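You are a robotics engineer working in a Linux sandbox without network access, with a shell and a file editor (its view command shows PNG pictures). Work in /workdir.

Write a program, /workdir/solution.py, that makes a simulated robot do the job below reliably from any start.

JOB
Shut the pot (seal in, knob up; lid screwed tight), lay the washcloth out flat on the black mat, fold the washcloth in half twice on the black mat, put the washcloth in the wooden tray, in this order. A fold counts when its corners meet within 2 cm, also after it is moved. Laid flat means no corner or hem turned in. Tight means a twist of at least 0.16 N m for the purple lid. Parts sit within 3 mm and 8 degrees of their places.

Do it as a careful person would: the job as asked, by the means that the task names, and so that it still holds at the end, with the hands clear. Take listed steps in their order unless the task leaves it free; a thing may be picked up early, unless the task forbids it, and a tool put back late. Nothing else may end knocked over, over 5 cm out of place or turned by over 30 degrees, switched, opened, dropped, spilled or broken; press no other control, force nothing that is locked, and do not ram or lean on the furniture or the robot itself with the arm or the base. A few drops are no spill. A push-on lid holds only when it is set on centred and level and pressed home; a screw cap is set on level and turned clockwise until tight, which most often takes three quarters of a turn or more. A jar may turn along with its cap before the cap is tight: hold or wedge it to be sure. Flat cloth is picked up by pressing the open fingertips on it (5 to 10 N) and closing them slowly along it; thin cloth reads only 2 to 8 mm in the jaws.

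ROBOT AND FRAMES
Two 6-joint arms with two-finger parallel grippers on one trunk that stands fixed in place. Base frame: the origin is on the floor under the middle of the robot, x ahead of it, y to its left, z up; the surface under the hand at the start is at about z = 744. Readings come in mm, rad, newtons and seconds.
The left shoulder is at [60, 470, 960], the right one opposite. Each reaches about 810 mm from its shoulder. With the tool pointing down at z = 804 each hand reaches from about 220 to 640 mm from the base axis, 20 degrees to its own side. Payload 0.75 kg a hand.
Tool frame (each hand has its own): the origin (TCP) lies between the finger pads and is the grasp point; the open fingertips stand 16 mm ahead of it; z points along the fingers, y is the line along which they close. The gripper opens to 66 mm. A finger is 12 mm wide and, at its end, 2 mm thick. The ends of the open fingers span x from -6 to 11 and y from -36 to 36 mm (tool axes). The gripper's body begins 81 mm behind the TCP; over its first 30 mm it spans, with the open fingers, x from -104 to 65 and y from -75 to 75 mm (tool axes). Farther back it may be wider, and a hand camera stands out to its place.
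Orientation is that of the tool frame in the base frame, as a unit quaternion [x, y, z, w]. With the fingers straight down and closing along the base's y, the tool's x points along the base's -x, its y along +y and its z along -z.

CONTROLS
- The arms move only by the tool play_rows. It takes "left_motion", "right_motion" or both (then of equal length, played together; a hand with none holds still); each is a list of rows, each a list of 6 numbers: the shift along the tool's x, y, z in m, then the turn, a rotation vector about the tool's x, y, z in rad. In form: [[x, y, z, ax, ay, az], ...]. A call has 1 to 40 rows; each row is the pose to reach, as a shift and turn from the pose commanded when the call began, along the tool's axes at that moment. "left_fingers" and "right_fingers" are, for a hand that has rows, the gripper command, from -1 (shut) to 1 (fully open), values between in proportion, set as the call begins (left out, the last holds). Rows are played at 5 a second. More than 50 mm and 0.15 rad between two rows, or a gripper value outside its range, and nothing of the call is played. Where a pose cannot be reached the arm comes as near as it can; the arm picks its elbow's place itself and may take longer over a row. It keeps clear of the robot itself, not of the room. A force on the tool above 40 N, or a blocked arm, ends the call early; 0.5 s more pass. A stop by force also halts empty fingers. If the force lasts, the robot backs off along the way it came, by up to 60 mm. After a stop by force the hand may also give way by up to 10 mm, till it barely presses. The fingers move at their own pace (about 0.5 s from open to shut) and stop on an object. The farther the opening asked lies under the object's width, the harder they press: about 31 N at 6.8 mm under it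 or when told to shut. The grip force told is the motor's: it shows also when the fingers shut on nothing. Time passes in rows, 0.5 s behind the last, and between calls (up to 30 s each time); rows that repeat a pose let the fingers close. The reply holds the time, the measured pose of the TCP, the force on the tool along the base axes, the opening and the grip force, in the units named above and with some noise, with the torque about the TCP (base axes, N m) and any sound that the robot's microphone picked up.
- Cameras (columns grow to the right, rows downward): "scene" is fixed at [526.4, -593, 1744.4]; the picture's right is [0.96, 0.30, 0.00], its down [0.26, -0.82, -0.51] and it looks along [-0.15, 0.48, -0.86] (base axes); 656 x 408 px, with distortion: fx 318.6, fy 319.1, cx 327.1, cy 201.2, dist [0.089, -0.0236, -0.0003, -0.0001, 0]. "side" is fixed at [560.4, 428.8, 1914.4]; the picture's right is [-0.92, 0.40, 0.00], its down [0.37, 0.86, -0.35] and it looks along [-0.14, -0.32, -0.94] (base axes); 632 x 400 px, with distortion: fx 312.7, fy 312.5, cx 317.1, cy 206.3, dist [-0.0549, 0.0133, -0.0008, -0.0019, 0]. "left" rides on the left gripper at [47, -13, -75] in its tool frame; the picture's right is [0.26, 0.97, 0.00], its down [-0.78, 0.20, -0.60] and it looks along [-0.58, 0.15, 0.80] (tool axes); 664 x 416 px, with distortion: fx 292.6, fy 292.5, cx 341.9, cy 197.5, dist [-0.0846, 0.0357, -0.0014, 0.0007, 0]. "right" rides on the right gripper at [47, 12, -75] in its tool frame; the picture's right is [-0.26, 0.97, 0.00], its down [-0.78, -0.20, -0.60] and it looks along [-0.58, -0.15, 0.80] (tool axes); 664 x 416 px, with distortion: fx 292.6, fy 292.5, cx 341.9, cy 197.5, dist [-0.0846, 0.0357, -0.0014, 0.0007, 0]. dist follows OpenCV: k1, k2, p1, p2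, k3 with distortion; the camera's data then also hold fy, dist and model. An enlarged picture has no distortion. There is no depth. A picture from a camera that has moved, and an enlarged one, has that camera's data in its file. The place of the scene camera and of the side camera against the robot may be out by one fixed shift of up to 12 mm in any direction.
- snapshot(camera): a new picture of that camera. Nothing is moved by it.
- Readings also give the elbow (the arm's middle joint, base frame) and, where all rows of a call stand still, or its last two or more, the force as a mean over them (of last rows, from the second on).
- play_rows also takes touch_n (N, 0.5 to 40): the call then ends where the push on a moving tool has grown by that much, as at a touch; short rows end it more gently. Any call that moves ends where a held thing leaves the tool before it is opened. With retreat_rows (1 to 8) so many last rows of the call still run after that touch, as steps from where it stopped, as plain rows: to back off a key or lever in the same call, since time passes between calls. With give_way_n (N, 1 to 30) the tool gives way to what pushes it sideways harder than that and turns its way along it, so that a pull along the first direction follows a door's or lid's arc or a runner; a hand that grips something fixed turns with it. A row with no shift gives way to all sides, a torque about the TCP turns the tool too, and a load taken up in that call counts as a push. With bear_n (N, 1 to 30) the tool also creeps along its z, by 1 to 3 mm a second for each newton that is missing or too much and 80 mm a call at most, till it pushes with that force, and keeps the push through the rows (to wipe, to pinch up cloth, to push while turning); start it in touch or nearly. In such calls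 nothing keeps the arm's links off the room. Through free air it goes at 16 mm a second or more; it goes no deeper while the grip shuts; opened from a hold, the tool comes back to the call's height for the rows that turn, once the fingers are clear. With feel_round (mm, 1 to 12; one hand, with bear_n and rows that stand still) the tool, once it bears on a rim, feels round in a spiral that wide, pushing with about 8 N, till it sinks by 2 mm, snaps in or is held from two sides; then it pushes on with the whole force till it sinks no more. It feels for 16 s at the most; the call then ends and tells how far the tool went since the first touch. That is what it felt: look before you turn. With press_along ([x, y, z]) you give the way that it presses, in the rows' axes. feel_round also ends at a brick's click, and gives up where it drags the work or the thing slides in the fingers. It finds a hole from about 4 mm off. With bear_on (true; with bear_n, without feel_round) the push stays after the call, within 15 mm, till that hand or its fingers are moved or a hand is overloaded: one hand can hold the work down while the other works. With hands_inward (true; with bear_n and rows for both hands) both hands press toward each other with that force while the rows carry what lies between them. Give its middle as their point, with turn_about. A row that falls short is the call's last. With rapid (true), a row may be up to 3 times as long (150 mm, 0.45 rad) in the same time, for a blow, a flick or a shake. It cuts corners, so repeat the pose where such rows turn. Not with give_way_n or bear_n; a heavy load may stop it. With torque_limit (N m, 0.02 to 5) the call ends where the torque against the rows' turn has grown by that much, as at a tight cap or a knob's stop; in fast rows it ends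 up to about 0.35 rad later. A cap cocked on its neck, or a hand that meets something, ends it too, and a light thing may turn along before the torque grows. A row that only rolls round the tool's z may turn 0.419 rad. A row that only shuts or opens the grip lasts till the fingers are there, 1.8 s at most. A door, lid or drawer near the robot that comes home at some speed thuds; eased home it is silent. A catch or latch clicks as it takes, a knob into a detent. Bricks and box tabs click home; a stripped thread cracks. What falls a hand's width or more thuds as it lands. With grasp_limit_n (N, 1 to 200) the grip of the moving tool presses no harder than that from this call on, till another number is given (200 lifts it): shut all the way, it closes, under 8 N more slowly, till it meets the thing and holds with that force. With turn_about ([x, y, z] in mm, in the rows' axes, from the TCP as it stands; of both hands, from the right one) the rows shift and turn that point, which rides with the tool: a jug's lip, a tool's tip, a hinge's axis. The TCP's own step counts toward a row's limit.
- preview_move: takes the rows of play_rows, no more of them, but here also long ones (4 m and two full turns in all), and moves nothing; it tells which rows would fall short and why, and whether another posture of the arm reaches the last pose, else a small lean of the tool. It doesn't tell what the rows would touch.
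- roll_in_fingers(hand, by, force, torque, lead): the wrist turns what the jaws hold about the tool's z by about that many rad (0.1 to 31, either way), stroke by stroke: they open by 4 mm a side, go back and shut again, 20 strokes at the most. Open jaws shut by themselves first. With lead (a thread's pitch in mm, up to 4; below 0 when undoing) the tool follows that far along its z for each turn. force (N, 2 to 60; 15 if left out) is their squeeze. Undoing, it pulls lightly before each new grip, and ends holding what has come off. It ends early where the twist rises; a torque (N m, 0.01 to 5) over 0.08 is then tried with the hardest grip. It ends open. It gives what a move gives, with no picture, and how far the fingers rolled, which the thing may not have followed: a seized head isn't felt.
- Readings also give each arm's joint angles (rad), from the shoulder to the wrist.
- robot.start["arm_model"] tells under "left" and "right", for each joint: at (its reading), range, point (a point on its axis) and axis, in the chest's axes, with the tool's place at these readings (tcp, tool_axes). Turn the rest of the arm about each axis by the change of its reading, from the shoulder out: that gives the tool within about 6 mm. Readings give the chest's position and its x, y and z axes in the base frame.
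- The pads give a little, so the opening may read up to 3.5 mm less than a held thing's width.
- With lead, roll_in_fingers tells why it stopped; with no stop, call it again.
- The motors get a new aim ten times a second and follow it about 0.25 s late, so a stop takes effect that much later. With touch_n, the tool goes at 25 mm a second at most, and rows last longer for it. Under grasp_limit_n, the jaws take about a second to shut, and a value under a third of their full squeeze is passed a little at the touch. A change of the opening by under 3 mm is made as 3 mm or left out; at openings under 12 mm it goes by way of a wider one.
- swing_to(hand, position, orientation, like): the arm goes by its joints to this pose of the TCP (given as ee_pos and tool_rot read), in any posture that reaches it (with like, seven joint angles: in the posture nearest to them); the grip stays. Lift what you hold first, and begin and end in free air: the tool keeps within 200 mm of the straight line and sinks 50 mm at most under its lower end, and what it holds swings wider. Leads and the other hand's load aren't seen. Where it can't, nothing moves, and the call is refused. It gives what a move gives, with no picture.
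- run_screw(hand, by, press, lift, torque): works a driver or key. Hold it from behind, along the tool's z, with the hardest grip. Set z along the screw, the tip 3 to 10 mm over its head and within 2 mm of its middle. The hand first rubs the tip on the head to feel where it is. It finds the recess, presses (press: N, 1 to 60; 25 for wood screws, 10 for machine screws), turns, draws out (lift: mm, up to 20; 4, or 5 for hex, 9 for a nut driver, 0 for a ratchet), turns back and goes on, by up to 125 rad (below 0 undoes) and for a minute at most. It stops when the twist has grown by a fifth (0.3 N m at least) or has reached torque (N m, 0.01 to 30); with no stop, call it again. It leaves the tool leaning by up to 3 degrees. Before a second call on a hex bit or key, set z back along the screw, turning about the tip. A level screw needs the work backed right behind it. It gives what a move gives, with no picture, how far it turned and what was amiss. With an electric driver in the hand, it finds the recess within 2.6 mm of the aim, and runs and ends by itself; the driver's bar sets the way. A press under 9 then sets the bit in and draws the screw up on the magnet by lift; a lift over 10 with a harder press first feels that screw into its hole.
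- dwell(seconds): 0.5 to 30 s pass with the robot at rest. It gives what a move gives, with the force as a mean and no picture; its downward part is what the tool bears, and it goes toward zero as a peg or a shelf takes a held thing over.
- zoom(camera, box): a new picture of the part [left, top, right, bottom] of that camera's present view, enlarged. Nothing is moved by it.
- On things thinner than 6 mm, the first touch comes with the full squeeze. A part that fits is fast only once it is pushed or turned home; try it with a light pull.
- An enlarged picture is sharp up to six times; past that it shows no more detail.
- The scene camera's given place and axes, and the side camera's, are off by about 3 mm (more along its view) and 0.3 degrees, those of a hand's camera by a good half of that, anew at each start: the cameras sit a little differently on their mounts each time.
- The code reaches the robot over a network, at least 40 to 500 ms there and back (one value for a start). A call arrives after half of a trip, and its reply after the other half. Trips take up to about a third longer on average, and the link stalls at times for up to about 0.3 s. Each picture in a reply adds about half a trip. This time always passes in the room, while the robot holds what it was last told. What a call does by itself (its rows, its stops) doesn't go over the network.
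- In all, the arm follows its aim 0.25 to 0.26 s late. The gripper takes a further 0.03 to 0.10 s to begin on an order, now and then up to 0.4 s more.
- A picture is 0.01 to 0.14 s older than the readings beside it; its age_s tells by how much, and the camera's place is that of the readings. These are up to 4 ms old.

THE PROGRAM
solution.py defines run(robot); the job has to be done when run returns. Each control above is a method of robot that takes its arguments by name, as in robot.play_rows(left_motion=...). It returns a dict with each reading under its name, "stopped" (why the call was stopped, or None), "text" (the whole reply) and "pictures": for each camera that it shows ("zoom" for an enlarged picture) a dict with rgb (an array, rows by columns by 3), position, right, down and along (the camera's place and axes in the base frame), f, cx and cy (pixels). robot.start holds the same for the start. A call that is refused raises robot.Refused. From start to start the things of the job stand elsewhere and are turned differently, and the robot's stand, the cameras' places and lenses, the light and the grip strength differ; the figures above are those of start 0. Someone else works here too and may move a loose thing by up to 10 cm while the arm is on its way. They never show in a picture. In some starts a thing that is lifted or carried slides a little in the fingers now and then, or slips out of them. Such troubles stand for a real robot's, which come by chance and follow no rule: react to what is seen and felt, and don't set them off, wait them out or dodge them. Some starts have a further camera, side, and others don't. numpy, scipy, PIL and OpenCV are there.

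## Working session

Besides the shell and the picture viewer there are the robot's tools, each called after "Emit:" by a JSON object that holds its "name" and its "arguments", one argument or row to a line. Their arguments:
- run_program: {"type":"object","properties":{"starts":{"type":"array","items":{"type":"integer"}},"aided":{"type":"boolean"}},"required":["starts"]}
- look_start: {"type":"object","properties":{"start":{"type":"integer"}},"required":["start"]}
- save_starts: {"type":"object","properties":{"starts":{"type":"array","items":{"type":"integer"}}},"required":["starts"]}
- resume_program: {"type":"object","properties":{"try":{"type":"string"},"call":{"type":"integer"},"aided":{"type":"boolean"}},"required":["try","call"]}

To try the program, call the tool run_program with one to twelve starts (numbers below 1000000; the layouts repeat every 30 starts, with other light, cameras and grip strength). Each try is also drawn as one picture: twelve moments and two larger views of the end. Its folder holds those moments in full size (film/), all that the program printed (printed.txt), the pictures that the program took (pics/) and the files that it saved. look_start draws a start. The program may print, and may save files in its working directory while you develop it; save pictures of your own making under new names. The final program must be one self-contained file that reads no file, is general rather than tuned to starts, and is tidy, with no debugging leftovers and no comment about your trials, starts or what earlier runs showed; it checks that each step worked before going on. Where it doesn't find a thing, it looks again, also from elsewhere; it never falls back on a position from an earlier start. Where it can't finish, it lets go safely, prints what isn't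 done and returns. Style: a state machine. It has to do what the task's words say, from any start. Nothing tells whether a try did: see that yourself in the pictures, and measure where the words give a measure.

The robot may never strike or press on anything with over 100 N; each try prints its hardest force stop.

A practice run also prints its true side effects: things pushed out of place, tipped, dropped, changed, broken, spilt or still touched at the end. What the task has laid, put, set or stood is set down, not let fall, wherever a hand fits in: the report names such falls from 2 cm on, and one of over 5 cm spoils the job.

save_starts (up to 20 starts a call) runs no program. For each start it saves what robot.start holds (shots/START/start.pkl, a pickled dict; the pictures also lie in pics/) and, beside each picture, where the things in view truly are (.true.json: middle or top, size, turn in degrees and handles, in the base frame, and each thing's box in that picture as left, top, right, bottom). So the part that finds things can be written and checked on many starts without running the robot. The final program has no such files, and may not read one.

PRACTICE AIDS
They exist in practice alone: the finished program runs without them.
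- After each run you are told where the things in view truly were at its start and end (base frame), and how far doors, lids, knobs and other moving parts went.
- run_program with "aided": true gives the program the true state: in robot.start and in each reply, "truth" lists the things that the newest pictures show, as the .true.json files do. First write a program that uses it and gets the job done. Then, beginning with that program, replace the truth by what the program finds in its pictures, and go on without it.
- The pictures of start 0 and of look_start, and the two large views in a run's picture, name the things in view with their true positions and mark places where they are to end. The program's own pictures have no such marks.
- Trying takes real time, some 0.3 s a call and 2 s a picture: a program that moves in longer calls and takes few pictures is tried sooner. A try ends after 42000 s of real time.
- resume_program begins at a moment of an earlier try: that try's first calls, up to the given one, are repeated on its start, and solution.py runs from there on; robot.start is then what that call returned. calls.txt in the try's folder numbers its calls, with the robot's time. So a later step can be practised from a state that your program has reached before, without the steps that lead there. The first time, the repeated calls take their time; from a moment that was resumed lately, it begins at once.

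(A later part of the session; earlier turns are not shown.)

```bash
cd /workdir && cat src/70_hand.py src/62_tray.py
```

```text
def stance(nip, z, yaw, lean=(0.0, 0.0)):
    """Where a hand's nip is, over the mat; which way its camera looks; which way, and how far, its fingers point out."""
    return np.r_[nip[:2], z, yaw, lean]


def stance_pose(at, nip):
    axes = tool_axes(at[3], length(at[4:]), bearing(at[4:]))
    return Pose(at[:3] + MAT_Z * UP - axes @ nip, axes)


class Pinch:
    """A planned pinch. A scoop has one fingertip on the cloth and the other beside its edge, which it slips under."""

    def __init__(self, landing, opening, inward, draw=(0.0, 0.0), press=6.0):
        """The hand presses on its fingertips and draws them along before it shuts them."""
        self.stance, self.opening, self.inward, self.press = landing, opening, inward, press
        self.draw = at_height(draw, 0.0)
        self.nip = lowest_nip(landing[4:] @ heading(landing[3]))

    @property
    def pose(self):
        return stance_pose(self.stance, self.nip)


class Hand:
    """An arm that pinches and carries cloth, led by stances."""

    # The inner fingertip lands this far inside the hem: any deeper, and the hem is pinched double and stays creased.
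    SCOOP_DEPTH, SCOOP_MARGIN, SCOOP_DRAW = 19.0, 6.5, 7.0
    TIP_DEPTH, FULL_DEPTH = 16.0, 24.5
    # Between fingertips any closer together, the cloth is too stiff to buckle.
    RIDGE_OPENING = 44.0

    def __init__(self, arm):
        self.arm = arm
        self.stance = None
        self.pinch = None
        self.nip = lowest_nip(0.0)

    @property
    def place(self):
        pose = self.arm.pose
        return pose.p + pose.R @ self.nip

    @property
    def holds(self):
        return self.pinch is not None and self.arm.opening > 0.3

    def pose(self, at):
        """The stance's pose, turned back, leaning out or back and at last drawn in as reach demands."""
        azimuth = self.arm.azimuth(at)
        at, outward = np.r_[at[:3], np.clip(at[3], azimuth - 2.65, azimuth + 2.65), at[4:]], heading(azimuth)
        for drawn in np.arange(0, 200, 8):
            for lean in sorted(np.arange(-0.6, 1.55 - at[4:] @ outward, 0.03), key=abs):
                pose = stance_pose(at + np.r_[-drawn * outward, 0, 0, lean * outward], self.nip)
                if self.arm.reaches(pose, self.arm.STRETCH - 5):
                    return pose
        raise Trouble(f"the {self.arm.name} hand cannot carry the cloth there")

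    def level_stance(self, place, z, yaws, freedom, pitch=0.0, roll=np.zeros(2)):
        """The stance with both fingertips level at place but for roll, near this pitch and one of these yaws.

        None if it is out of reach."""
        choices = []
        for yaw in yaws:
            yaw = self.arm.azimuth(place) + wrap(yaw - self.arm.azimuth(place))
            for change in np.arange(-freedom, freedom + 0.01, 0.1):
                for tilt in sorted(np.arange(-0.6, 0.9, 0.05), key=lambda tilt: abs(tilt - pitch - 0.01)):
                    side = across(heading(yaw + change))
                    choice = stance(place, z, yaw + change, tilt * heading(yaw + change) + (roll @ side) * side)
                    if self.arm.reaches(stance_pose(choice, lowest_nip(tilt)), self.arm.STRETCH + 15):
                        cost = tilt ** 2 + 2 * change ** 2 + 0.02 * abs(yaw - self.arm.azimuth(place))
                        choices.append((cost, len(choices), choice))
                        break
        return min(choices)[2] if choices else None

    def plan_scoop(self, spot, floor, ways=(-1, 1), depth=SCOOP_DEPTH, layers=1, pitch=0.0, margin=SCOOP_MARGIN):
        """Shuts across this spot of the cloth's outline, with the outer fingertip rolled down to the floor.

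        On a fold the inner fingertip is kept where it landed, or it would drag the top layer along."""
        opening, inward, thickness = depth + margin, spot.inward, layers * CLOTH_THICKNESS
        middle = spot.place + (depth - opening / 2) * inward
        yaws = [bearing(inward) + way * np.pi / 2 for way in ways]
        landing = self.level_stance(middle, floor + 0.5 + thickness / 2, yaws, 0.4, pitch, thickness / opening * inward)
        if landing is None:
            return None
        inner = across(heading(landing[3]))
        inner *= np.sign(inner @ inward)
        return Pinch(landing, opening, inward, (self.SCOOP_DRAW if layers <= 1 else opening / 2) * inner)

    def plan_ridge(self, spot, depth, z, way, pitch=0.0):
        """Shuts along the rim, so that the cloth rises in a ridge. way is 1 with the camera looking inwards, else -1."""
        landing = self.level_stance(spot.place + depth * spot.inward, z, [bearing(way * spot.inward)], 0.1, pitch)
        return None if landing is None else Pinch(landing, self.RIDGE_OPENING, spot.inward)

    def plan_stroke(self, place, z, draw, press, freedom=0.4):
        """Presses the nearly shut fingertips on the cloth and draws them along, broadside on."""
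        landing = self.level_stance(place, z, [bearing(draw) + way * np.pi / 2 for way in (-1, 1)], freedom)
        return None if landing is None else Pinch(landing, 0.0, -unit(draw), draw, press)


class Hem:
    """A hem that both hands hold by its scooped corners.

    Its axis is the bearing from the right hand to the left. A hand's flip tells how far the cloth has swung
    over under it: SAME_FACE as it was scooped, HANGING, or TURNED_OVER."""

    SAME_FACE, HANGING, TURNED_OVER = -1.0, 0.0, 1.0

    def __init__(self, corners, ways):
        """ways: for each hand, which way this hem ran from its corner when that was scooped."""
        self.width = CLOTH_SIDE
        self.sides, self.yaws, self.twists = {}, {}, {}
        for hand, way in ways.items():
            corner, pinch = corners[hand], hand.pinch
            side = self.sides[hand] = np.sign(across(way) @ corner.inward)
            self.width -= max((pinch.stance[:2] - corner.place) @ way, 8.0)
            self.yaws[hand] = pinch.stance[3] - bearing(pinch.inward) + side * np.pi / 2
            self.twists[hand] = side * np.clip(np.arcsin(np.clip(way @ pinch.inward, -1, 1)), 0.0, 1.1)

    def stances(self, middle, z, axis, flips=HANGING):
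        found = {}
        for hand, twist in self.twists.items():
            hanging = wrap(self.yaws[hand] + axis + (hand.arm.side + 1) * np.pi / 2)
            flip = flips[hand] if isinstance(flips, dict) else flips
            found[hand] = stance(middle + hand.arm.side * self.width / 2 * heading(axis), z, hanging + flip * twist)
        return found

    def trailing(self):
        """The flips with which the cloth lies to the right of the axis."""
        return {hand: self.SAME_FACE if side == hand.arm.side else self.TURNED_OVER
                for hand, side in self.sides.items()}


class Hands:
    """What both hands do with cloth."""

    GRIP, LOOSE = 30.0, 26.0

    def __init__(self, rig):
        self.rig = rig
        self.left, self.right = self.both = Hand(rig.left), Hand(rig.right)

    def hover(self, pinches):
        """Brings each open hand over the place of its pinch, a little back so that its camera sees that."""
        if None in pinches.values():
            raise Trouble("the cloth is out of reach")
        paths = {}
        for hand, pinch in pinches.items():
            goal = pinch.pose
            above = within_reach(hand.arm, goal.shifted(at_height(-20 * heading(pinch.stance[3]), 10.0) - 62 * goal.R[:, 2]))
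            paths[hand.arm] = [halfway(hand.arm, hand.arm.pose, above), above]
        if self.rig.move(paths, openings={arm: FULL_OPENING for arm in paths}, rest=2):
            raise Trouble("the hand did not get to the cloth")

    def land(self, pinches):
        """Presses the open fingertips down for each hand's pinch, all at once."""
        if None in pinches.values():
            raise Trouble("the cloth is out of reach")
        approach, landing = {}, {}
        for hand, pinch in pinches.items():
            arm, goal = hand.arm, pinch.pose
            pressed = arm.pushing(goal, -pinch.press * UP)
            above = goal.shifted(10 * UP - 22 * goal.R[:, 2])
            approach[arm] = [halfway(arm, arm.pose, above), above, arm.pushing(goal, 12 * UP), arm.pushing(goal, 5 * UP)]
            landing[arm] = [arm.pushing(goal, 2 * UP), goal, pressed, pressed.shifted(pinch.draw)]
        if (self.rig.move(approach, openings={hand.arm: pinch.opening for hand, pinch in pinches.items()}, rest=1)
                or self.rig.move(landing, speed=30, rest=1, touching=True)):
            raise Trouble("the hand did not get to the cloth")

    def stroke(self, strokes):
        """Lands the fingertips, draws them along and lifts them."""
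        self.hover(strokes)
        self.land(strokes)
        for hand, s in strokes.items(): log("  stroked", hand.arm.name, s.stance[:3], "by", hand.place - MAT_Z * UP - s.stance[:3], hand.arm.force)  # DEV
        self.rig.move({hand.arm: within_reach(hand.arm, hand.arm.pose.shifted(40 * UP)) for hand in strokes}, speed=80)

    def pinch(self, pinches):
        """Lands the fingertips and shuts them."""
        self.land(pinches)
        for hand, pinch in pinches.items():
            hand.pinch, hand.nip = pinch, pinch.nip
            log("  landed", hand.arm.name, pinch.stance[:3], "off", hand.place - pinch.stance[:3] - MAT_Z * UP, "yaw", np.degrees(pinch.stance[3]), "lean", np.degrees(pinch.stance[4:]), "roll", np.degrees(hand.arm.pose.R[:2, 2] @ pinch.inward), hand.arm.force)  # DEV
        self.rig.shut([hand.arm for hand in pinches], self.GRIP)
        for hand, pinch in pinches.items():
            hand.stance = np.r_[hand.place - MAT_Z * UP, pinch.stance[3:]]
            log("  shut", hand.arm.name, hand.arm.opening, "moved", hand.stance[:3] - pinch.stance[:3], "roll", np.degrees(hand.arm.pose.R[:2, 2] @ pinch.inward), hand.arm.force)  # DEV
        peek(self.rig, [hand.arm for hand in pinches])  # DEV

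    def carry(self, stops, speed=150.0, rest=1):
        """Leads the hands, in step, through the stops; each stop gives their stances."""
        hands = list(stops[0])
        goals = {hand.arm: [] for hand in hands}
        for stop in stops:
            changes = np.array([stop[hand] - hand.stance for hand in hands])
            steps = int(max(np.abs(changes[:, :3]).max() / 60, np.abs(changes[:, 3:]).max() / 0.4)) + 1
            for hand in hands:
                goals[hand.arm] += [hand.pose(s) for s in np.linspace(hand.stance, stop[hand], steps + 1)[1:]]
                hand.stance = stop[hand]
        stopped = self.rig.move(goals, speed=speed, rest=rest, openings=dict.fromkeys(goals, 0), grasp_limit_n=200)
        for hand in hands: log("  carried", hand.arm.name, hand.arm.opening, hand.place - MAT_Z * UP, "off", hand.place - hand.stance[:3] - MAT_Z * UP, "yaw", np.degrees(hand.stance[3]), "tilt", np.degrees(tilt_of(hand.arm.pose.R)))  # DEV
        if stopped or not all(hand.holds for hand in hands):
            raise Trouble("the cloth slipped or the hand was stopped")

    def raised(self, hands, z):
        return {hand: np.r_[hand.stance[:2], z, hand.stance[3:]] for hand in hands}

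    def release(self, hands, opening=32.0):
        """Opens the fingers and lifts them off the cloth; then opens them wide, so that no fold stays wedged in them."""
        arms = [hand.arm for hand in hands]
        self.rig.still(arms, 2, {arm: opening for arm in arms})
        for hand in hands:
            hand.pinch = None
        for rise, width in ((16, opening), (45, FULL_OPENING)):
            self.rig.move({arm: within_reach(arm, arm.pose.shifted(rise * UP)) for arm in arms},
                          speed=80, openings=dict.fromkeys(arms, width))

    def lay_corners(self, hands, outward, z):
        """Lets the scooped corners go and brushes each over at this height, across the fingers and outwards."""
        self.rig.still([hand.arm for hand in hands], 2, {hand.arm: self.LOOSE for hand in hands})
        paths = {}
        for hand in hands:
            hand.pinch = None
            way = across(heading(hand.stance[3]))
            way *= np.sign(way @ outward)
            low = z + abs(hand.arm.pose.R[2, 1]) * self.LOOSE / 2
            paths[hand.arm] = [hand.pose(np.r_[hand.stance[:2] + distance * way, height, hand.stance[3:]])
                               for distance, height in ((4, low), (20, low), (24, low + 60))]
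        self.rig.move(paths, speed=70)

    def slip_under(self, hand, holder, end, width):
        """Takes both layers at the open corner of a folded end, whose other corner the holder has scooped.

        A fingertip only rides over a lower layer that lies flat. So the holder raises the hem, and the leaning hand
        puts one finger under it and follows it to the corner. end has its origin at the holder's corner."""
        arm, roll, wide, entry, last = hand.arm, 0.55, 52.0, 55.0, width - 25

        def under(along, depth=12.0, z=2.0, opening=wide):
            """The lower fingertip is this deep under the hem."""
            return stance(end.place([along, -depth - opening / 2 * np.cos(roll)]),
                          z + (opening / 2 + 2) * np.sin(roll), end.yaw, -roll * end.axes[1])

        hand.nip = lowest_nip(0.0)
        self.carry([{holder: stance(holder.stance, 62, holder.stance[3], [0.3, 0.75] @ end.axes)}], 80)
        holder.stance = self.raised([holder], 20)[holder]
        way_in = [hand.pose(at) for at in (under(last, -60, 55), under(entry + 10, -35, 12), under(entry, -8))]
        if (self.rig.move({arm: way_in}, speed=120, rest=1, openings={arm: wide})
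                or self.rig.move({arm: hand.pose(under(entry))}, speed=40, rest=1)
                or self.rig.move({arm: hand.pose(under(last)), holder.arm: holder.pose(holder.stance)}, speed=50, rest=1)):
            raise Trouble("the finger did not get under the cloth")
        for opening in (wide * 2 / 3, wide / 3):
            hand.stance = under(last, opening=opening)
            self.rig.move({arm: hand.pose(hand.stance)}, openings={arm: opening}, rest=1)
        self.rig.shut([arm], self.GRIP)
        hand.pinch = Pinch(hand.stance, wide, -end.axes[1])
        log("  shut", arm.name, arm.opening, "off", hand.place - MAT_Z * UP - hand.stance[:3])  # DEV
        peek(self.rig, [arm])  # DEV

    def slip_out(self, hand, outward):
        """Opens the leaning hand a little and draws its lower finger out from under the hem."""
        self.rig.still([hand.arm], 2, {hand.arm: 14})
        hand.pinch = None
        self.rig.move({hand.arm: [hand.pose(hand.stance + np.r_[distance * outward, rise, 0, 0, 0])
                                  for distance, rise in ((25, 4), (35, 60))]}, speed=70)

    def set_down(self, mat):
        """Brings whatever is still held over the mat, lowers it there and lets go."""
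        empty = [hand for hand in self.both if hand.pinch is not None and not hand.holds]
        if empty:
            self.release(empty)
            park(self.rig, [hand.arm for hand in empty])
        hands = [hand for hand in self.both if hand.holds]
        if any(hand.place[2] > MAT_Z + 45 for hand in hands):
            middle = np.mean([hand.place[:2] for hand in hands], axis=0)
            shift = mat.place(np.clip(mat.local(middle), [-90, -110], [0, 110])) - middle
            paths = {}
            for hand in hands:
                arm, place = hand.arm, hand.place - MAT_Z * UP
                yaw = arm.azimuth(place) + arm.roll(arm.pose)
                paths[arm] = [hand.pose(stance(place[:2] + shift, z, yaw)) for z in (max(place[2], 45), 25)]
            self.rig.move(paths, speed=120)
        if hands:
            self.release(hands)


TRAY_HALF = np.array([168.0, 108.0])
TRAY_WALL = 11.0
TRAY_FLOOR_Z, TRAY_RIM_Z = TABLE_Z + 6, TABLE_Z + 28


def is_wood(colour):
    return (colour[..., 0] < -0.5) & (np.abs(colour[..., 1] + 0.06) < 0.085)


def find_tray(pictures, mat):
    """The tray is the rectangle of wood that has table or mat all round; None if it does not show."""
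    plan, z = Plan(mat.place([30, -330]), 330, 4), TRAY_RIM_Z - 8
    seen = np.array([plan.draw(picture, z, picture.hidden) < 0.5 for picture in pictures])
    colour = np.array([plan.draw(picture, z) for picture in pictures])
    wood, bare, seen = ((mask & seen).any(axis=0).astype(np.float32)
                        for mask in (is_wood(colour), is_table(colour) | is_mat(colour), seen))

    def share(image, mask):
        total, shown = (cv2.filter2D(i, -1, mask / np.float32(mask.sum()), borderType=cv2.BORDER_CONSTANT)
                        for i in (image, seen))
        return total / np.maximum(shown, 0.3)

    offsets = Plan([0, 0], 240, plan.step).xy
    best, best_score = None, 0.7
    for yaw in np.radians(np.arange(-90, 90, 3.0)):
        outside = (np.abs(Rectangle([0, 0], yaw).local(offsets)) - TRAY_HALF - TRAY_WALL).max(axis=2)
        score = share(wood - 2 * bare, outside < 0) + 0.5 * share(bare - wood, (outside > 0) & (outside < 20))
        if score.max() > best_score:
            best, best_score = Rectangle(plan.xy.reshape(-1, 2)[score.argmax()], yaw), score.max()
    log("tray", best and best.centre, best and np.degrees(best.yaw), best_score)  # DEV
    return best
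```

```bash
cd /workdir && cat src/60_clothview.py src/dev.py
```

```text
CLOTH_SIDE = 296.0
CLOTH_THICKNESS = 1.5
CLOTH_Z = MAT_Z + CLOTH_THICKNESS
FIRST_STRIPE = 30.0
# The bluntness from which on a corner's tip stands up, and from which on it is turned in.
RAISED_TIP, TURNED_TIP = 20.0, 25.0


def yellowness(colour):
    return -0.5 * colour[..., 0] + 2 * colour[..., 1]


def cloth_masks(colour, step):
    """Where a plan shows cloth, and where it shows the cloth's white stripes."""
    blue, green, light = np.nan_to_num(colour).transpose(2, 0, 1)
    yellow = cv2.morphologyEx(np.uint8((yellowness(colour) > 0.62) & (green > 0.11) & (light > -1.25)), cv2.MORPH_OPEN, disc(2 / step))
    total, weight = (cv2.GaussianBlur(np.float32(image), (0, 0), 6 / step) for image in (light * yellow, yellow))
    shaded = (np.abs(blue + 0.53) < 0.1) & (green > -0.02) & (light > total / (weight + 1e-6) - 0.3)
    white = ((light > -0.05) & (blue < -0.2) & ~is_wood(colour)) | shaded
    white &= cv2.dilate(yellow, disc(12 / step)) > 0
    cloth = cv2.morphologyEx(yellow | white, cv2.MORPH_CLOSE, disc(7 / step))
    return cv2.morphologyEx(cloth, cv2.MORPH_OPEN, disc(2 / step)) > 0, (cloth > 0) & (yellow == 0)


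def fit_line(points):
    """A point on the line, its direction from the first point to the last, and the largest miss."""
    middle = points.mean(axis=0)
    direction = np.linalg.svd(points - middle)[2][0]
    direction = direction * np.sign(direction @ (points[-1] - points[0]) + 1e-9)
    return middle, direction, np.abs((points - middle) @ across(direction)).max()


def crossing(a, along_a, b, along_b):
    return a + along_a * ((b - a) @ across(along_b)) / (along_a @ across(along_b) + 1e-9)


class Spot:
    """A place on a straight stretch of the cloth's rim, and the way into the cloth from there."""

    def __init__(self, place, inward):
        self.place, self.inward = place, inward

    @staticmethod
    def between(first, second):
        """The middle of the side that runs anticlockwise from one corner to the other."""
        return Spot((first.place + second.place) / 2, across(unit(second.place - first.place)))

    def seen_in(self, view):
        """This spot, shifted in or out to where the rim lies in another view; None if that is not there."""
        offsets = view.outline[view.clear] - self.place
        depths = (offsets @ self.inward)[np.abs(offsets @ across(self.inward)) < 45]
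        depths = depths[np.abs(depths) < 22]
        return Spot(self.place + np.median(depths) * self.inward, self.inward) if len(depths) > 8 else None


class Edge(Spot):
    """A place on the cloth's outline."""

    def __init__(self, view, index):
        super().__init__(view.along(index, 0), across(unit(view.along(index, 16) - view.along(index, -16))))

    def seen_in(self, view):
        """The same edge in another view; None if it is not there."""
        distances = np.linalg.norm(view.outline - self.place, axis=1)
        edges = (Edge(view, index) for index in np.argsort(distances) if view.clear[index] and distances[index] < 22)
        return next((edge for edge in edges if edge.inward @ self.inward > 0.7), None)


class Corner:
    """A sharp bend of the cloth's outline.

    Its score tells how much it is like a flat corner of the hem, striped which leg the stripes run along,
    and gap how much of its tip is missing."""

    def __init__(self, view, index, span=np.arange(6, 35, 2)):
        lines = [fit_line(view.along(index, way * span)) for way in (1, -1)]
        self.view, self.index = view, index
        self.legs = np.array([line[1] for line in lines])
        self.angle = np.arccos(np.clip(self.legs[0] @ self.legs[1], -1, 1))
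        self.inward = unit(self.legs.sum(axis=0))
        self.place = crossing(*lines[0][:2], *lines[1][:2])
        self.gap = float(np.linalg.norm(view.outline - self.place, axis=1).min())
        if self.gap > 25:
            self.place, self.gap = view.outline[index], 25.0
        self.hems = [view.straight_run(index, way) for way in (1, -1)]
        square = abs(self.angle - np.pi / 2) < 0.35 and max(line[2] for line in lines) < 4
        patterns = [self.pattern(view, *legs) for legs in (self.legs, self.legs[::-1])]
        self.score = max(patterns) if square else 0.0
        self.striped = int(np.argmax(patterns))

    def seen_in(self, view):
        """The nearest corner like this one in another view, a true one if there is any; None if the cloth is gone."""
        for corners in (view.true_corners, view.corners):
            near = [c for c in corners if length(c.place - self.place) < 32 and c.inward @ self.inward > 0.6]
            if near:
                return min(near, key=lambda corner: length(corner.place - self.place))
        return self if np.linalg.norm(view.outline - self.place, axis=1).min() < 12 else None

    @property
    def tip(self):
        """The spot to scoop it by, across its very end."""
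        return Spot(self.place + (self.gap - 6) * (6 < self.gap < 25) * self.inward, self.inward)

    def leg_along(self, way):
        return int(np.argmax(self.legs @ way))

    def beside(self, leg, distance=22.0):
        """The spot on one of its hems, this far from the tip."""
        normal = across(self.legs[leg])
        return Spot(self.place + distance * self.legs[leg], normal * np.sign(normal @ self.inward))

    def pattern(self, view, along, other):
        """The share of a stripe along one hem that is white, less the share of white beside it."""
        def white(offsets):
            places = self.place + np.arange(6, 43, 4)[:, None, None] * along + np.array(offsets)[:, None] * other
            return view.at(view.stripes, places).mean()

        return max(white(stripe + np.array([-2, 0, 2])) - 2 * white(stripe + np.array([-21, -17, -13, 13, 17]))
                   for stripe in FIRST_STRIPE + np.array([-3, 0, 3]))


class SheetCorner(Corner):
    """The corner that lies farthest in a direction, from the hems' course beside it."""

    def __init__(self, view, direction):
        super().__init__(view, int(np.argmax(view.outline @ direction)), np.arange(16, 71, 2))

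    def seen_in(self, view):
        """This corner, shifted to where its hems lie in another view; None if the cloth is gone."""
        offsets, normals, misses = view.outline[view.clear] - self.place, across(self.legs), []
        for leg, normal in zip(self.legs, normals):
            beside = (offsets @ normal)[(np.abs(offsets @ leg - 32) < 16) & (np.abs(offsets @ normal) < 14)]
            if len(beside) < 5:
                return self if np.linalg.norm(view.outline - self.place, axis=1).min() < 15 else None
            misses.append(np.median(beside))
        shifted = copy(self)
        shifted.place = self.place + np.linalg.lstsq(normals, misses, rcond=0.3)[0]
        return shifted


class ClothView:
    """The cloth as pictures show it from above: what all of them have as cloth at height z."""

    def __init__(self, plan, pictures, z=CLOTH_Z):
        self.plan = plan
        quiet, _DEV['nodump'] = _DEV.get('nodump'), True  # DEV
        self.parts = [ClothView(plan, [picture], z) for picture in pictures] if len(pictures) > 1 else []
        _DEV['nodump'] = quiet  # DEV
        seen = np.array([plan.draw(picture, z, picture.hidden) < 0.5 for picture in pictures])
        masks, stripes = np.swapaxes([cloth_masks(plan.draw(picture, z), plan.step) for picture in pictures], 0, 1)
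        self.stripes = ((stripes & seen).sum(axis=0) / np.maximum(seen.sum(axis=0), 1)).astype(np.float32)
        self.unseen = cv2.dilate((~seen.any(axis=0)).astype(np.float32), disc(4 / plan.step))
        mask = (masks & seen).any(axis=0) & (masks | ~seen).all(axis=0)
        contours = cv2.findContours(mask.astype(np.uint8), cv2.RETR_EXTERNAL, cv2.CHAIN_APPROX_NONE)[0]
        contour = max(contours, key=cv2.contourArea, default=None)
        self.area = 0.0 if contour is None else cv2.contourArea(contour) * plan.step ** 2
        self.found = self.area > 1200
        self.corners = []
        if self.found:
            self.mask = cv2.drawContours(np.zeros(plan.shape, np.uint8), [contour], -1, 1, -1) > 0
            self.middle = plan.xy[self.mask].mean(axis=0)
            self.trace(plan.place(contour[:, 0]))
            self.corners = [Corner(self, index) for index in self.bends()]
        if not quiet: dump_view(self, pictures, seen, z)  # DEV

    def trace(self, points):
        """The outline, a point every 2 mm, anticlockwise."""
        if (across(points - self.middle) * (np.roll(points, -1, axis=0) - points)).sum() < 0:
            points = points[::-1]
        points = np.mean([np.roll(points, k, axis=0) for k in range(-1, 2)], axis=0)
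        run = np.r_[0, np.cumsum(np.linalg.norm(np.diff(points, axis=0, append=points[:1]), axis=1))]
        marks = np.arange(0, run[-1], 2.0)
        self.outline = np.column_stack([np.interp(marks, run[:-1], c, period=run[-1]) for c in points.T])
        self.clear = self.at(self.unseen, self.outline[None])[0] < 0.5

    def at(self, image, places):
        cells = self.plan.cell(places).astype(np.float32)
        return cv2.remap(image, cells[..., 0], cells[..., 1], cv2.INTER_LINEAR, borderMode=cv2.BORDER_REPLICATE)

    def along(self, index, distance):
        return self.outline[(index + np.round(np.asarray(distance) / 2).astype(int)) % len(self.outline)]

    def bends(self):
        """Where the outline is in clear view and turns outwards most sharply."""
        ahead = unit(np.roll(self.outline, -10, axis=0) - self.outline)
        behind = unit(self.outline - np.roll(self.outline, 10, axis=0))
        bend = np.arctan2((across(behind) * ahead).sum(axis=1), (behind * ahead).sum(axis=1))
        near = range(-10, 11)
        sharpest = bend >= np.max([np.roll(bend, k) for k in near], axis=0)
        return np.flatnonzero(sharpest & (bend > 0.8) & np.all([np.roll(self.clear, k) for k in near], axis=0))

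    def straight_run(self, index, way):
        """How far the outline runs on from a corner without a kink."""
        for distance in range(24, int(CLOTH_SIDE), 6):
            first, last = (self.along(index, way * np.array([start, start + 16])) for start in (8, distance))
            if (unit(first[1] - first[0]) @ unit(last[1] - last[0]) < 0.9
                    or not self.clear[(index + way * (distance + 16) // 2) % len(self.clear)]):
                break
        return distance + 6

    def bluntness(self, place, inward):
        """How broad the corner at place is 5 mm behind its very end, in the picture that shows it sharpest."""
        widths = []
        for part in (part for part in self.parts if part.found):
            distances = np.linalg.norm(part.outline - place, axis=1)
            if distances.min() < 20 and part.clear[distances < 20].all():
                near = part.outline[distances < 40]
                widths.append(np.ptp((near @ across(inward))[near @ inward < (near @ inward).min() + 5]))
        return min(widths, default=0.0)

    @property
    def true_corners(self):
        """The corners of the hem that show in this view or in one of its pictures, the clearest first."""
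        found = []
        for corner in sorted(chain(self.corners, *(part.corners for part in self.parts)), key=lambda c: -c.score):
            if corner.score > 0.45 and all(length(corner.place - other.place) > 20 for other in found):
                found.append(corner)
        return found


class Sheet:
    """The outline taken as a four-sided sheet: its corners anticlockwise from the far left, its sides and its fill."""

    def __init__(self, view):
        angle = wrap(np.radians(cv2.minAreaRect(view.outline.astype(np.float32))[2]), np.pi / 2)
        self.corners = [SheetCorner(view, heading(angle + (2 * k + 1) * np.pi / 4)) for k in range(4)]
        self.far_left, self.near_left, self.near_right, self.far_right = self.corners
        self.places = np.array([corner.place for corner in self.corners])
        self.middle, self.turn = self.places.mean(axis=0), angle
        self.sides = np.linalg.norm(self.places - np.roll(self.places, -1, axis=0), axis=1)
        self.fill = view.area / max(cv2.contourArea(self.places.astype(np.float32)), 1.0)
        self.gaps = np.array([corner.gap for corner in self.corners])
        self.shown, self.share = view.clear.mean(), view.area / CLOTH_SIDE ** 2
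        self.bluntness = {corner: view.bluntness(corner.place, unit(self.middle - corner.place)) for corner in self.corners}
        log("sheet", self.middle, "sides", self.sides, "fill %.3f" % self.fill, "gaps", self.gaps, "share %.3f" % self.share, "blunt", np.array(list(self.bluntness.values())).round(), "turn", np.degrees(angle))  # DEV

    def measures(self, depth, width, under, over, gap):
        """Whether it is a full rectangle of this depth and width, give or take."""
        misses = self.sides - [depth, width, depth, width]
        return bool(misses.min() > -under and misses.max() < over and abs(self.fill - 1) < 0.05
                    and self.gaps.max() < gap and self.shown > 0.85)


def hanging_length(picture, tip):
    """How far the cloth hangs down from tip; 0 if it does not."""
    step = 2.0
    sideways = at_height(across(unit((tip - picture.pose.p)[:2])), 0.0)
    drops, offsets = np.arange(0, tip[2] - MAT_Z, step), np.arange(-200, 201, step)
    pixels = picture.project(tip - drops[:, None, None] * UP + offsets[:, None] * sideways)
    cloth = cloth_masks(picture.sample(pixels), step)[0]
    labels = cv2.connectedComponents(cloth.astype(np.uint8))[1]
    below = labels[(drops > 20) & (drops < 120)][:, np.abs(offsets) < 50]
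    dump('hang', picture.sample(pixels, picture.rgb.astype(np.float32)) * (0.6 + 0.4 * cloth[..., None]))  # DEV
    if (below > 0).mean() < 0.15:
        return 0.0
    return float(drops[(labels == np.bincount(below[below > 0]).argmax()).any(axis=1)].max())


import pickle, time, io, traceback  # DEV
np.set_printoptions(precision=1, suppress=True, linewidth=220)  # DEV
_DEV = dict(calls=0, t=0.0, truth={}, f=None, quiet=False, t0=time.time())  # DEV
TRUTH = _DEV['truth']  # DEV
def log(*a):  # DEV
    if _DEV['quiet']: print(*a); return  # DEV
    if _DEV['f'] is None: _DEV['f'] = open('log.txt', 'w')  # DEV
    a = [round(float(x), 2) if isinstance(x, (float, np.floating)) else x for x in a]  # DEV
    print('[%d %.0fs]' % (_DEV['calls'], _DEV['t']), *a, file=_DEV['f'], flush=True)  # DEV
def note_reply(control, args, r):  # DEV
    _DEV['reply'] = r; _DEV['calls'] += 1; _DEV['t'] = r.get('time', _DEV['t'])  # DEV
    for t in r.get('truth') or []: TRUTH[t['name']] = t  # DEV
    if r.get('stopped'): log('   stopped:', r['stopped'])  # DEV
    extra = {k: v for k, v in r.items() if not (k in ('stopped', 'text', 'time', 'truth', 'pictures', 'taken', 'arm_model', 'stops so far') or k.startswith(('left_', 'right_', 'chest')) or 'joints allow' in k or 'of its own' in k)}  # DEV
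    if extra: log('   told:', extra)  # DEV
def note_picture(camera, p):  # DEV
    d = {k: v for k, v in vars(p).items() if k not in ('rgb', 'colour', 'hidden')}  # DEV
    d = {k: (v.p, v.R) if isinstance(v, Pose) else v for k, v in d.items()}  # DEV
    p.number = _DEV['calls']  # DEV
    _DEV.setdefault('pics', {})[_DEV['calls']] = dict(d, camera=camera, truth=dict(TRUTH), rgb=cv2.imencode('.png', p.rgb)[1] if _DEV.get('keep') else None, hidden=cv2.imencode('.png', (p.hidden > .5).astype(np.uint8))[1] if _DEV.get('keep') else None)  # DEV
def keep(name, value):  # DEV
    pickle.dump(value, open(name + '.pkl', 'wb'))  # DEV
def dump(name, rgb):  # DEV
    if not _DEV['quiet']: cv2.imwrite('d%03d_%s.jpg' % (_DEV['calls'], name), np.nan_to_num(rgb).astype(np.uint8)[..., ::-1])  # DEV
def finish_dev():  # DEV
    keep('pics', _DEV.get('pics', {})); keep('lags', _DEV.get('lags', [])); log('real seconds', time.time() - _DEV['t0'])  # DEV
def checkpoint(name, thing):  # DEV
    import copyreg  # DEV
    class P(pickle.Pickler):  # DEV
        def persistent_id(self, o):  # DEV
            if o is _DEV.get('robot'): return 'robot'  # DEV
            if isinstance(o, type) and globals().get(o.__name__) is o and o.__module__ == Pose.__module__: return o.__name__  # DEV
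    P(open('ck_%s.pkl' % name, 'wb')).dump((thing, _DEV['calls'], dict(TRUTH))); log('checkpoint', name)  # DEV
def restore(path):  # DEV
    class U(pickle.Unpickler):  # DEV
        def persistent_load(self, i): return _DEV.get('robot') if i == 'robot' else globals()[i]  # DEV
    thing, _DEV['calls'], t = U(open(path, 'rb')).load(); TRUTH.update(t)  # DEV
    return thing  # DEV
def dump_view(v, pictures, seen, z):  # DEV
    plan = v.plan; ims = [np.nan_to_num(plan.draw(p, z, p.rgb.astype(np.float32))) * (0.4 + 0.6 * s[..., None]) for p, s in zip(pictures, seen)]  # DEV
    ims = [np.ascontiguousarray(i.astype(np.uint8)) for i in ims]  # DEV
    if v.found:  # DEV
        for im in ims:  # DEV
            cv2.polylines(im, [plan.cell(v.outline).round().astype(np.int32)], True, (255, 0, 0), 1)  # DEV
            for c in v.corners + v.true_corners:  # DEV
                q = plan.cell(c.place).astype(int).tolist(); cv2.circle(im, q, 4, (0, 255, 0) if c.score > .45 else (255, 0, 255), 1)  # DEV
                cv2.putText(im, '%.1f' % c.score, (q[0] + 5, q[1]), 0, .35, (255, 255, 255))  # DEV
        x = plan.cell(v.outline); a = np.maximum(x.min(0).astype(int) - 30, 0); b = x.max(0).astype(int) + 30  # DEV
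        ims = [i[a[1]:b[1], a[0]:b[0]] for i in ims]  # DEV
        log('view area %.2f' % (v.area / 90000), [(c.place.round().astype(int).tolist(), int(np.degrees(c.angle)), round(float(c.score), 1), c.hems) for c in v.true_corners])  # DEV
    v.image = np.hstack(ims); dump('view', v.image)  # DEV
def dump_round(part, picture, foot):  # DEV
    im = picture.rgb.copy()  # DEV
    for r, h in part.circles:  # DEV
        for q in picture.project(foot + r * part.RING + h * UP)[::2]: cv2.circle(im, tuple(q.round().astype(int).tolist()), 1, (0, 255, 0), -1)  # DEV
    _DEV['round'] = im; dump(part.name.replace(' ', '_'), im)  # DEV
def note_lag(arm, lag, end, path, bad):  # DEV
    e = np.linalg.lstsq(arm.jacobian(arm.reading), arm.reading.twist_to(end), rcond=None)[0]  # DEV
    _DEV.setdefault('lags', []).append(dict(n=_DEV['calls'], arm=arm.name, old=arm.lag, new=lag, e=e, rows=len(path), rest=sum(p is path[-1] for p in path) - 1, bad=bool(bad) or bool(arm.strain.any()), p=arm.reading.p, q=_DEV['reply'].get(arm.name + '_joint angles')))  # DEV
PARAMS = {}; F = dict()  # DEV
class Halt(Exception): pass  # DEV
def true_corners(rig): return np.array(TRUTH['washcloth']['own_corners']) + rig.off  # DEV
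def note_mat(rig, mat): rig.off = np.r_[mat.centre - TRUTH['black mat']['top'][:2], 0] if 'black mat' in TRUTH else np.zeros(3); log('mat', mat.centre, np.degrees(mat.yaw), 'off', rig.off)  # DEV
def corner_error(rig, p):  # DEV
    if 'washcloth' not in TRUTH: return None  # DEV
    d = p - true_corners(rig)[:, :2]; return d[np.argmin(np.linalg.norm(d, axis=1))]  # DEV
def hang_truth(rig, tip):  # DEV
    if 'washcloth' in TRUTH: c = true_corners(rig); return 'true', round(tip[2] - c[:, 2].min()), 'held at', np.sort(np.linalg.norm(c - tip, axis=1)).round()  # DEV
def log_cloth(rig, look=False):  # DEV
    if 'washcloth' not in TRUTH: return  # DEV
    if look: show_hands(rig, 'end', 90)  # DEV
    c = true_corners(rig); t = TRUTH['washcloth']; d = np.linalg.norm(c[:, None] - c, axis=2)  # DEV
    line = ('cloth', (c - [0, 0, MAT_Z]).round(0).astype(int).tolist(), 'open', t['lies_open'], 'top', t['top_z'] - MAT_Z, 'pairs %.0f all %.0f' % (min(max(d[0, 1], d[2, 3]), max(d[0, 3], d[1, 2])), d.max()))  # DEV
    if line != _DEV.get('line'): log(*line)  # DEV
    _DEV['line'] = line  # DEV
def show_hands(rig, name, half):  # DEV
    if not PARAMS.get('peek'): return  # DEV
    box = np.array([a.pose.tip + [x * half, y * half * .5, z] for a in rig.arms for x in (-1, 1) for y in (-1, 1) for z in (MAT_Z - a.pose.tip[2], 0)])  # DEV
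    dump(name, rig.look_at('scene', box).rgb)  # DEV
def peek(rig, arms):  # DEV
    if not PARAMS.get('peek'): return  # DEV
    ims = []  # DEV
    for a in arms:  # DEV
        box = np.array([a.pose.tip + a.pose.R @ [x * 20, y * 32, 0] for x in (-1, 1) for y in (-1, 1)]); ims.append(cv2.resize(rig.look_at(a.name, box).rgb, (332, 208)))  # DEV
    dump('peek', np.hstack(ims)); log_cloth(rig)  # DEV
def rel(rig, what):  # DEV
    if 'washcloth' not in TRUTH or not PARAMS.get('peek'): return  # DEV
    rig.look('scene', [300, 180, 360, 220]); c = true_corners(rig) - [0, 0, MAT_Z]  # DEV
    if not hasattr(rig, 'order') or what == 'flat':  # DEV
        if what != 'flat': return  # DEV
        m = c.mean(0); rig.order = [int(np.argmax((c - m)[:, :2] @ d)) for d in ([1, -1], [-1, -1], [-1, 1], [1, 1])]  # DEV
    c = c[rig.order]; r = lambda v: str(v.round().astype(int).tolist()).replace(' ', ''); d = np.linalg.norm(c[:, None] - c, axis=2)  # DEV
    if what == 'flat' or d[0, 1] < 80: log('REL', what, *(rig.order if what == 'flat' else ()), 'BR', r(c[0]), 'TR-BR', r(c[1] - c[0]), 'BL', r(c[3]), 'TL-BL', r(c[2] - c[3]), *(('BL-BR', r(c[3] - c[0]), 'ALL %.1f' % d.max(), 'xy %.1f' % np.linalg.norm(c[:, None, :2] - c[:, :2], axis=2).max()) if d.max() < 100 else ()))  # DEV
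def shots(rig, name, places, half=45):  # DEV
    if not PARAMS.get('peek'): return  # DEV
    boxes = [np.array([[p[0] + a * half, p[1] + b * half, z] for a in (-1, 1) for b in (-1, 1) for z in (744, 770)]) for p in places]  # DEV
    dump(name, np.hstack([cv2.resize(rig.look_at('scene', box).rgb[:, 120:540], (250, 247)) for box in boxes]))  # DEV
def corner_shots(cloth, cameras, z):  # DEV
    rig = cloth.rig; c = cloth.sheet.far_left; box = at_height(Plan(c.place + 45 * c.inward, 70, 10).xy.reshape(-1, 2), z)  # DEV
    ps = [rig.look_at(camera, box) for camera in cameras]; log('CORNER', [p.number for p in ps], c.place, z)  # DEV
def enter_state(job, state):  # DEV
    log('STATE', state, job.entered[state] + 1)  # DEV
    if state in ('look_into_pot', 'press_seal', 'set_lid_on', 'turn_lid') or (state == 'find_cloth' and not job.entered[state]):  # DEV
        for n in ('body butter pot', 'white seal', 'purple lid'):  # DEV
            if n in TRUTH: t = TRUTH[n]; log('  T', n[-4:], t.get('centre'), 'yaw', t.get('yaw'), 'tilt', t.get('tilt'), t.get('foot_top_z'))  # DEV
    if state in PARAMS.get('halt_at', ()) and _DEV.get('begun') or _DEV['t'] - _DEV['t_first'] > PARAMS.get('halt_time', 1e9): raise Halt(state)  # DEV
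    _DEV['begun'] = True  # DEV
    if PARAMS.get('checkpoints') and state not in ('survey', 'look_into_pot', 'press_seal'): ck(job, state)  # DEV
def ck(job, state):  # DEV
    r = job.rig.call('dwell', seconds=0.5); name = '%03d_%s' % (_DEV['calls'], state); checkpoint(name, (job, state))  # DEV
    open('ck.idx', 'a').write(repr((name, r['time'], list(r['left_ee_pos']) + list(r['right_ee_pos']))) + '\n')  # DEV
def note_trouble(job, state, trouble):  # DEV
    log('TROUBLE', state, trouble)  # DEV
    if PARAMS.get('peek'): dump('trouble', job.rig.look('scene').rgb); log_cloth(job.rig)  # DEV
    if state in PARAMS.get('halt_trouble', ()): raise Halt(state)  # DEV
def skip_pot(job):  # DEV
    job.cloth = ClothWork(job.rig, job.pot.mat, np.array(TRUTH['body butter pot']['centre']) + job.rig.off); return 'find_cloth'  # DEV
def variant():  # DEV
    import glob, os  # DEV
    Q = eval(open('/workdir/queue.txt').read())  # DEV
    n = len(set(os.path.basename(d)[:3] for d in glob.glob('/workdir/runs/*') if os.path.basename(d)[:3] >= Q[0] and os.path.exists(d + '/log.txt') and os.path.realpath(d) != os.path.realpath('.')))  # DEV
    log('VAR', n, Q[1 + n]); return Q[1 + n]  # DEV
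def dev_run(robot):  # DEV
    import glob, os  # DEV
    _DEV['robot'] = robot; _DEV['keep'] = PARAMS.get('keep', True); s = robot.start; _DEV['t_first'] = s.get('time', 0)  # DEV
    try:  # DEV
        if s.get('time', 0) < 1:  # DEV
            note_reply('start', {}, s); _DEV['calls'] = 0; job, state = Job(robot), 'survey'  # DEV
        else:  # DEV
            here = np.r_[s['left_ee_pos'], s['right_ee_pos']]  # DEV
            found = [(abs(t - s['time']) + np.abs(here - p).max(), os.path.dirname(f) + '/ck_%s.pkl' % n) for f in glob.glob('/workdir/runs/*/ck.idx') for n, t, p in map(eval, open(f))]  # DEV
            job, state = restore(min(found)[1]); _DEV['t'] = s['time']; log('resumed', min(found))  # DEV
        job.grooms = getattr(job, 'grooms', 0)  # DEV
        if PARAMS.get('queue'): PARAMS.update(variant())  # DEV
        for k, v in PARAMS.items():  # DEV
            if k in F: F[k] = v  # DEV
            if '.' in k: setattr(globals()[k.split('.')[0]], k.split('.')[1], v)  # DEV
        if 'experiment' in globals(): return experiment(job)  # DEV
        job.run(PARAMS.get('state', state)); log('END steps', job.steps_done)  # DEV
    except Halt as h: log('HALT', h)  # DEV
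    except Exception: log(traceback.format_exc()); print('EXC')  # DEV
    finally: finish_dev()  # DEV
```

```bash
cd /workdir && ls runs | tail -14; sed -n 1,200p runs/174_start52/log.txt | grep -n -E "STATE|press|settle|held|T seal|T  pot|knob|stopped" | sed -n 8,60p | cut -c1-190
```

```text
172_start12
173_start12
174_start26
174_start27
174_start28
174_start29
174_start35
174_start40
174_start46
174_start48
174_start49
174_start50
174_start52
174_start55
23:[35 52s]    settle [ 1.5 -0.6  1.4] [-0.2 -0.5 -0.2]
24:[36 54s]    settle [-0.7 -0.1 -0.5] [0.2 0.2 0.1]
25:[38 56s]    press 6.4 [-3.6  1.8 21.6] [ 1.6 -1.5  5.1]
26:[41 61s] STATE look_into_pot 2
27:[41 61s]   T  pot [359.0, 291.0, 766.0] yaw -29.0 tilt 0 [740.0, 792.0]
28:[41 61s]   T seal [361.0, 290.0, 796.0] yaw 107.0 tilt 12 [784.0, 808.0]
32:[43 63s] STATE press_seal 1
33:[43 63s]   T  pot [359.0, 291.0, 766.0] yaw -29.0 tilt 0 [740.0, 792.0]
34:[43 63s]   T seal [361.0, 290.0, 796.0] yaw 107.0 tilt 12 [784.0, 808.0]
36:[45 67s]    settle [ 1.3 -0.2 -0.8] [-0.2  0.1  0. ]
37:[46 69s]    press 13.0 [-7.5  4.6 35.9] [-0.7  0.4  6.5]
38:[46 69s] knob rise 6.49
39:[49 73s] TROUBLE press_seal the seal is not home
41:[53 78s] STATE look_into_pot 3
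42:[53 78s]   T  pot [360.0, 291.0, 766.0] yaw -29.0 tilt 0 [740.0, 792.0]
43:[53 78s]   T seal [361.0, 290.0, 796.0] yaw 107.0 tilt 11 [784.0, 808.0]
47:[55 81s] STATE press_seal 2
48:[55 81s]   T  pot [360.0, 291.0, 766.0] yaw -29.0 tilt 0 [740.0, 792.0]
49:[55 81s]   T seal [361.0, 290.0, 796.0] yaw 107.0 tilt 11 [784.0, 808.0]
51:[57 84s]    settle [-0.2  0.4 -1.1] [-0.  -0.1 -0.1]
52:[58 86s]    stopped: stopped in row 5 (left hand): the force on the tool passed its limit at 48 N (the readings are from after the stop); the commanded pose is now the measured one
53:[58 86s]    told: {'stopped in row 5 (left hand)': 'the force on the tool passed its limit at 48 N (the readings are from after the stop); the commanded pose is now the measured one'}
54:[58 86s]    press 13.0 [-6.8  2.8 40.1] [ 0.6 -1.1  7. ]
55:[58 86s] knob rise 7.01
56:[61 90s] TROUBLE press_seal the seal is not home
57:[65 95s] STATE look_into_pot 4
58:[65 95s]   T  pot [360.0, 290.0, 766.0] yaw -29.0 tilt 0 [740.0, 792.0]
59:[65 95s]   T seal [361.0, 290.0, 796.0] yaw 106.0 tilt 11 [784.0, 808.0]
63:[67 98s] STATE press_seal 3
64:[67 98s]   T  pot [360.0, 290.0, 766.0] yaw -29.0 tilt 0 [740.0, 792.0]
65:[67 98s]   T seal [361.0, 290.0, 796.0] yaw 106.0 tilt 11 [784.0, 808.0]
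67:[69 101s]    settle [-0.   0.6 -0.4] [0.1 0.  0.5]
68:[70 103s]    stopped: stopped in row 5 (left hand): the force on the tool passed its limit at 42 N (the readings are from after the stop); the commanded pose is now the measured one
69:[70 103s]    told: {'stopped in row 5 (left hand)': 'the force on the tool passed its limit at 42 N (the readings are from after the stop); the commanded pose is now the measured one'}
70:[70 103s]    press 13.0 [-5.9  2.7 37.6] [ 0.9 -0.4  6.5]
71:[70 103s] knob rise 6.47
72:[73 108s] TROUBLE press_seal the seal is not home
73:[77 112s] STATE look_into_pot 5
74:[77 112s]   T  pot [360.0, 289.0, 766.0] yaw -30.0 tilt 0 [740.0, 792.0]
75:[77 112s]   T seal [361.0, 288.0, 796.0] yaw 106.0 tilt 11 [784.0, 807.0]
79:[79 115s] STATE press_seal 4
80:[79 115s]   T  pot [360.0, 289.0, 766.0] yaw -30.0 tilt 0 [740.0, 792.0]
81:[79 115s]   T seal [361.0, 288.0, 796.0] yaw 106.0 tilt 11 [784.0, 807.0]
83:[81 119s]    settle [ 2.3 -1.1 -0.2] [ 0.1 -0.1 -0.2]
84:[82 120s]    settle [ 0.  -0.2 -0. ] [-0.1 -0.3  0.3]
85:[83 122s]    press 13.0 [-5.2  3.6 38. ] [0.5 0.4 5.7]
86:[83 122s] knob rise 5.65
87:[86 127s] TROUBLE press_seal the seal is not home
88:[90 132s] STATE look_into_pot 6
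89:[90 132s]   T  pot [362.0, 288.0, 766.0] yaw -30.0 tilt 0 [740.0, 792.0]
90:[90 132s]   T seal [363.0, 287.0, 796.0] yaw 106.0 tilt 11 [784.0, 807.0]
```

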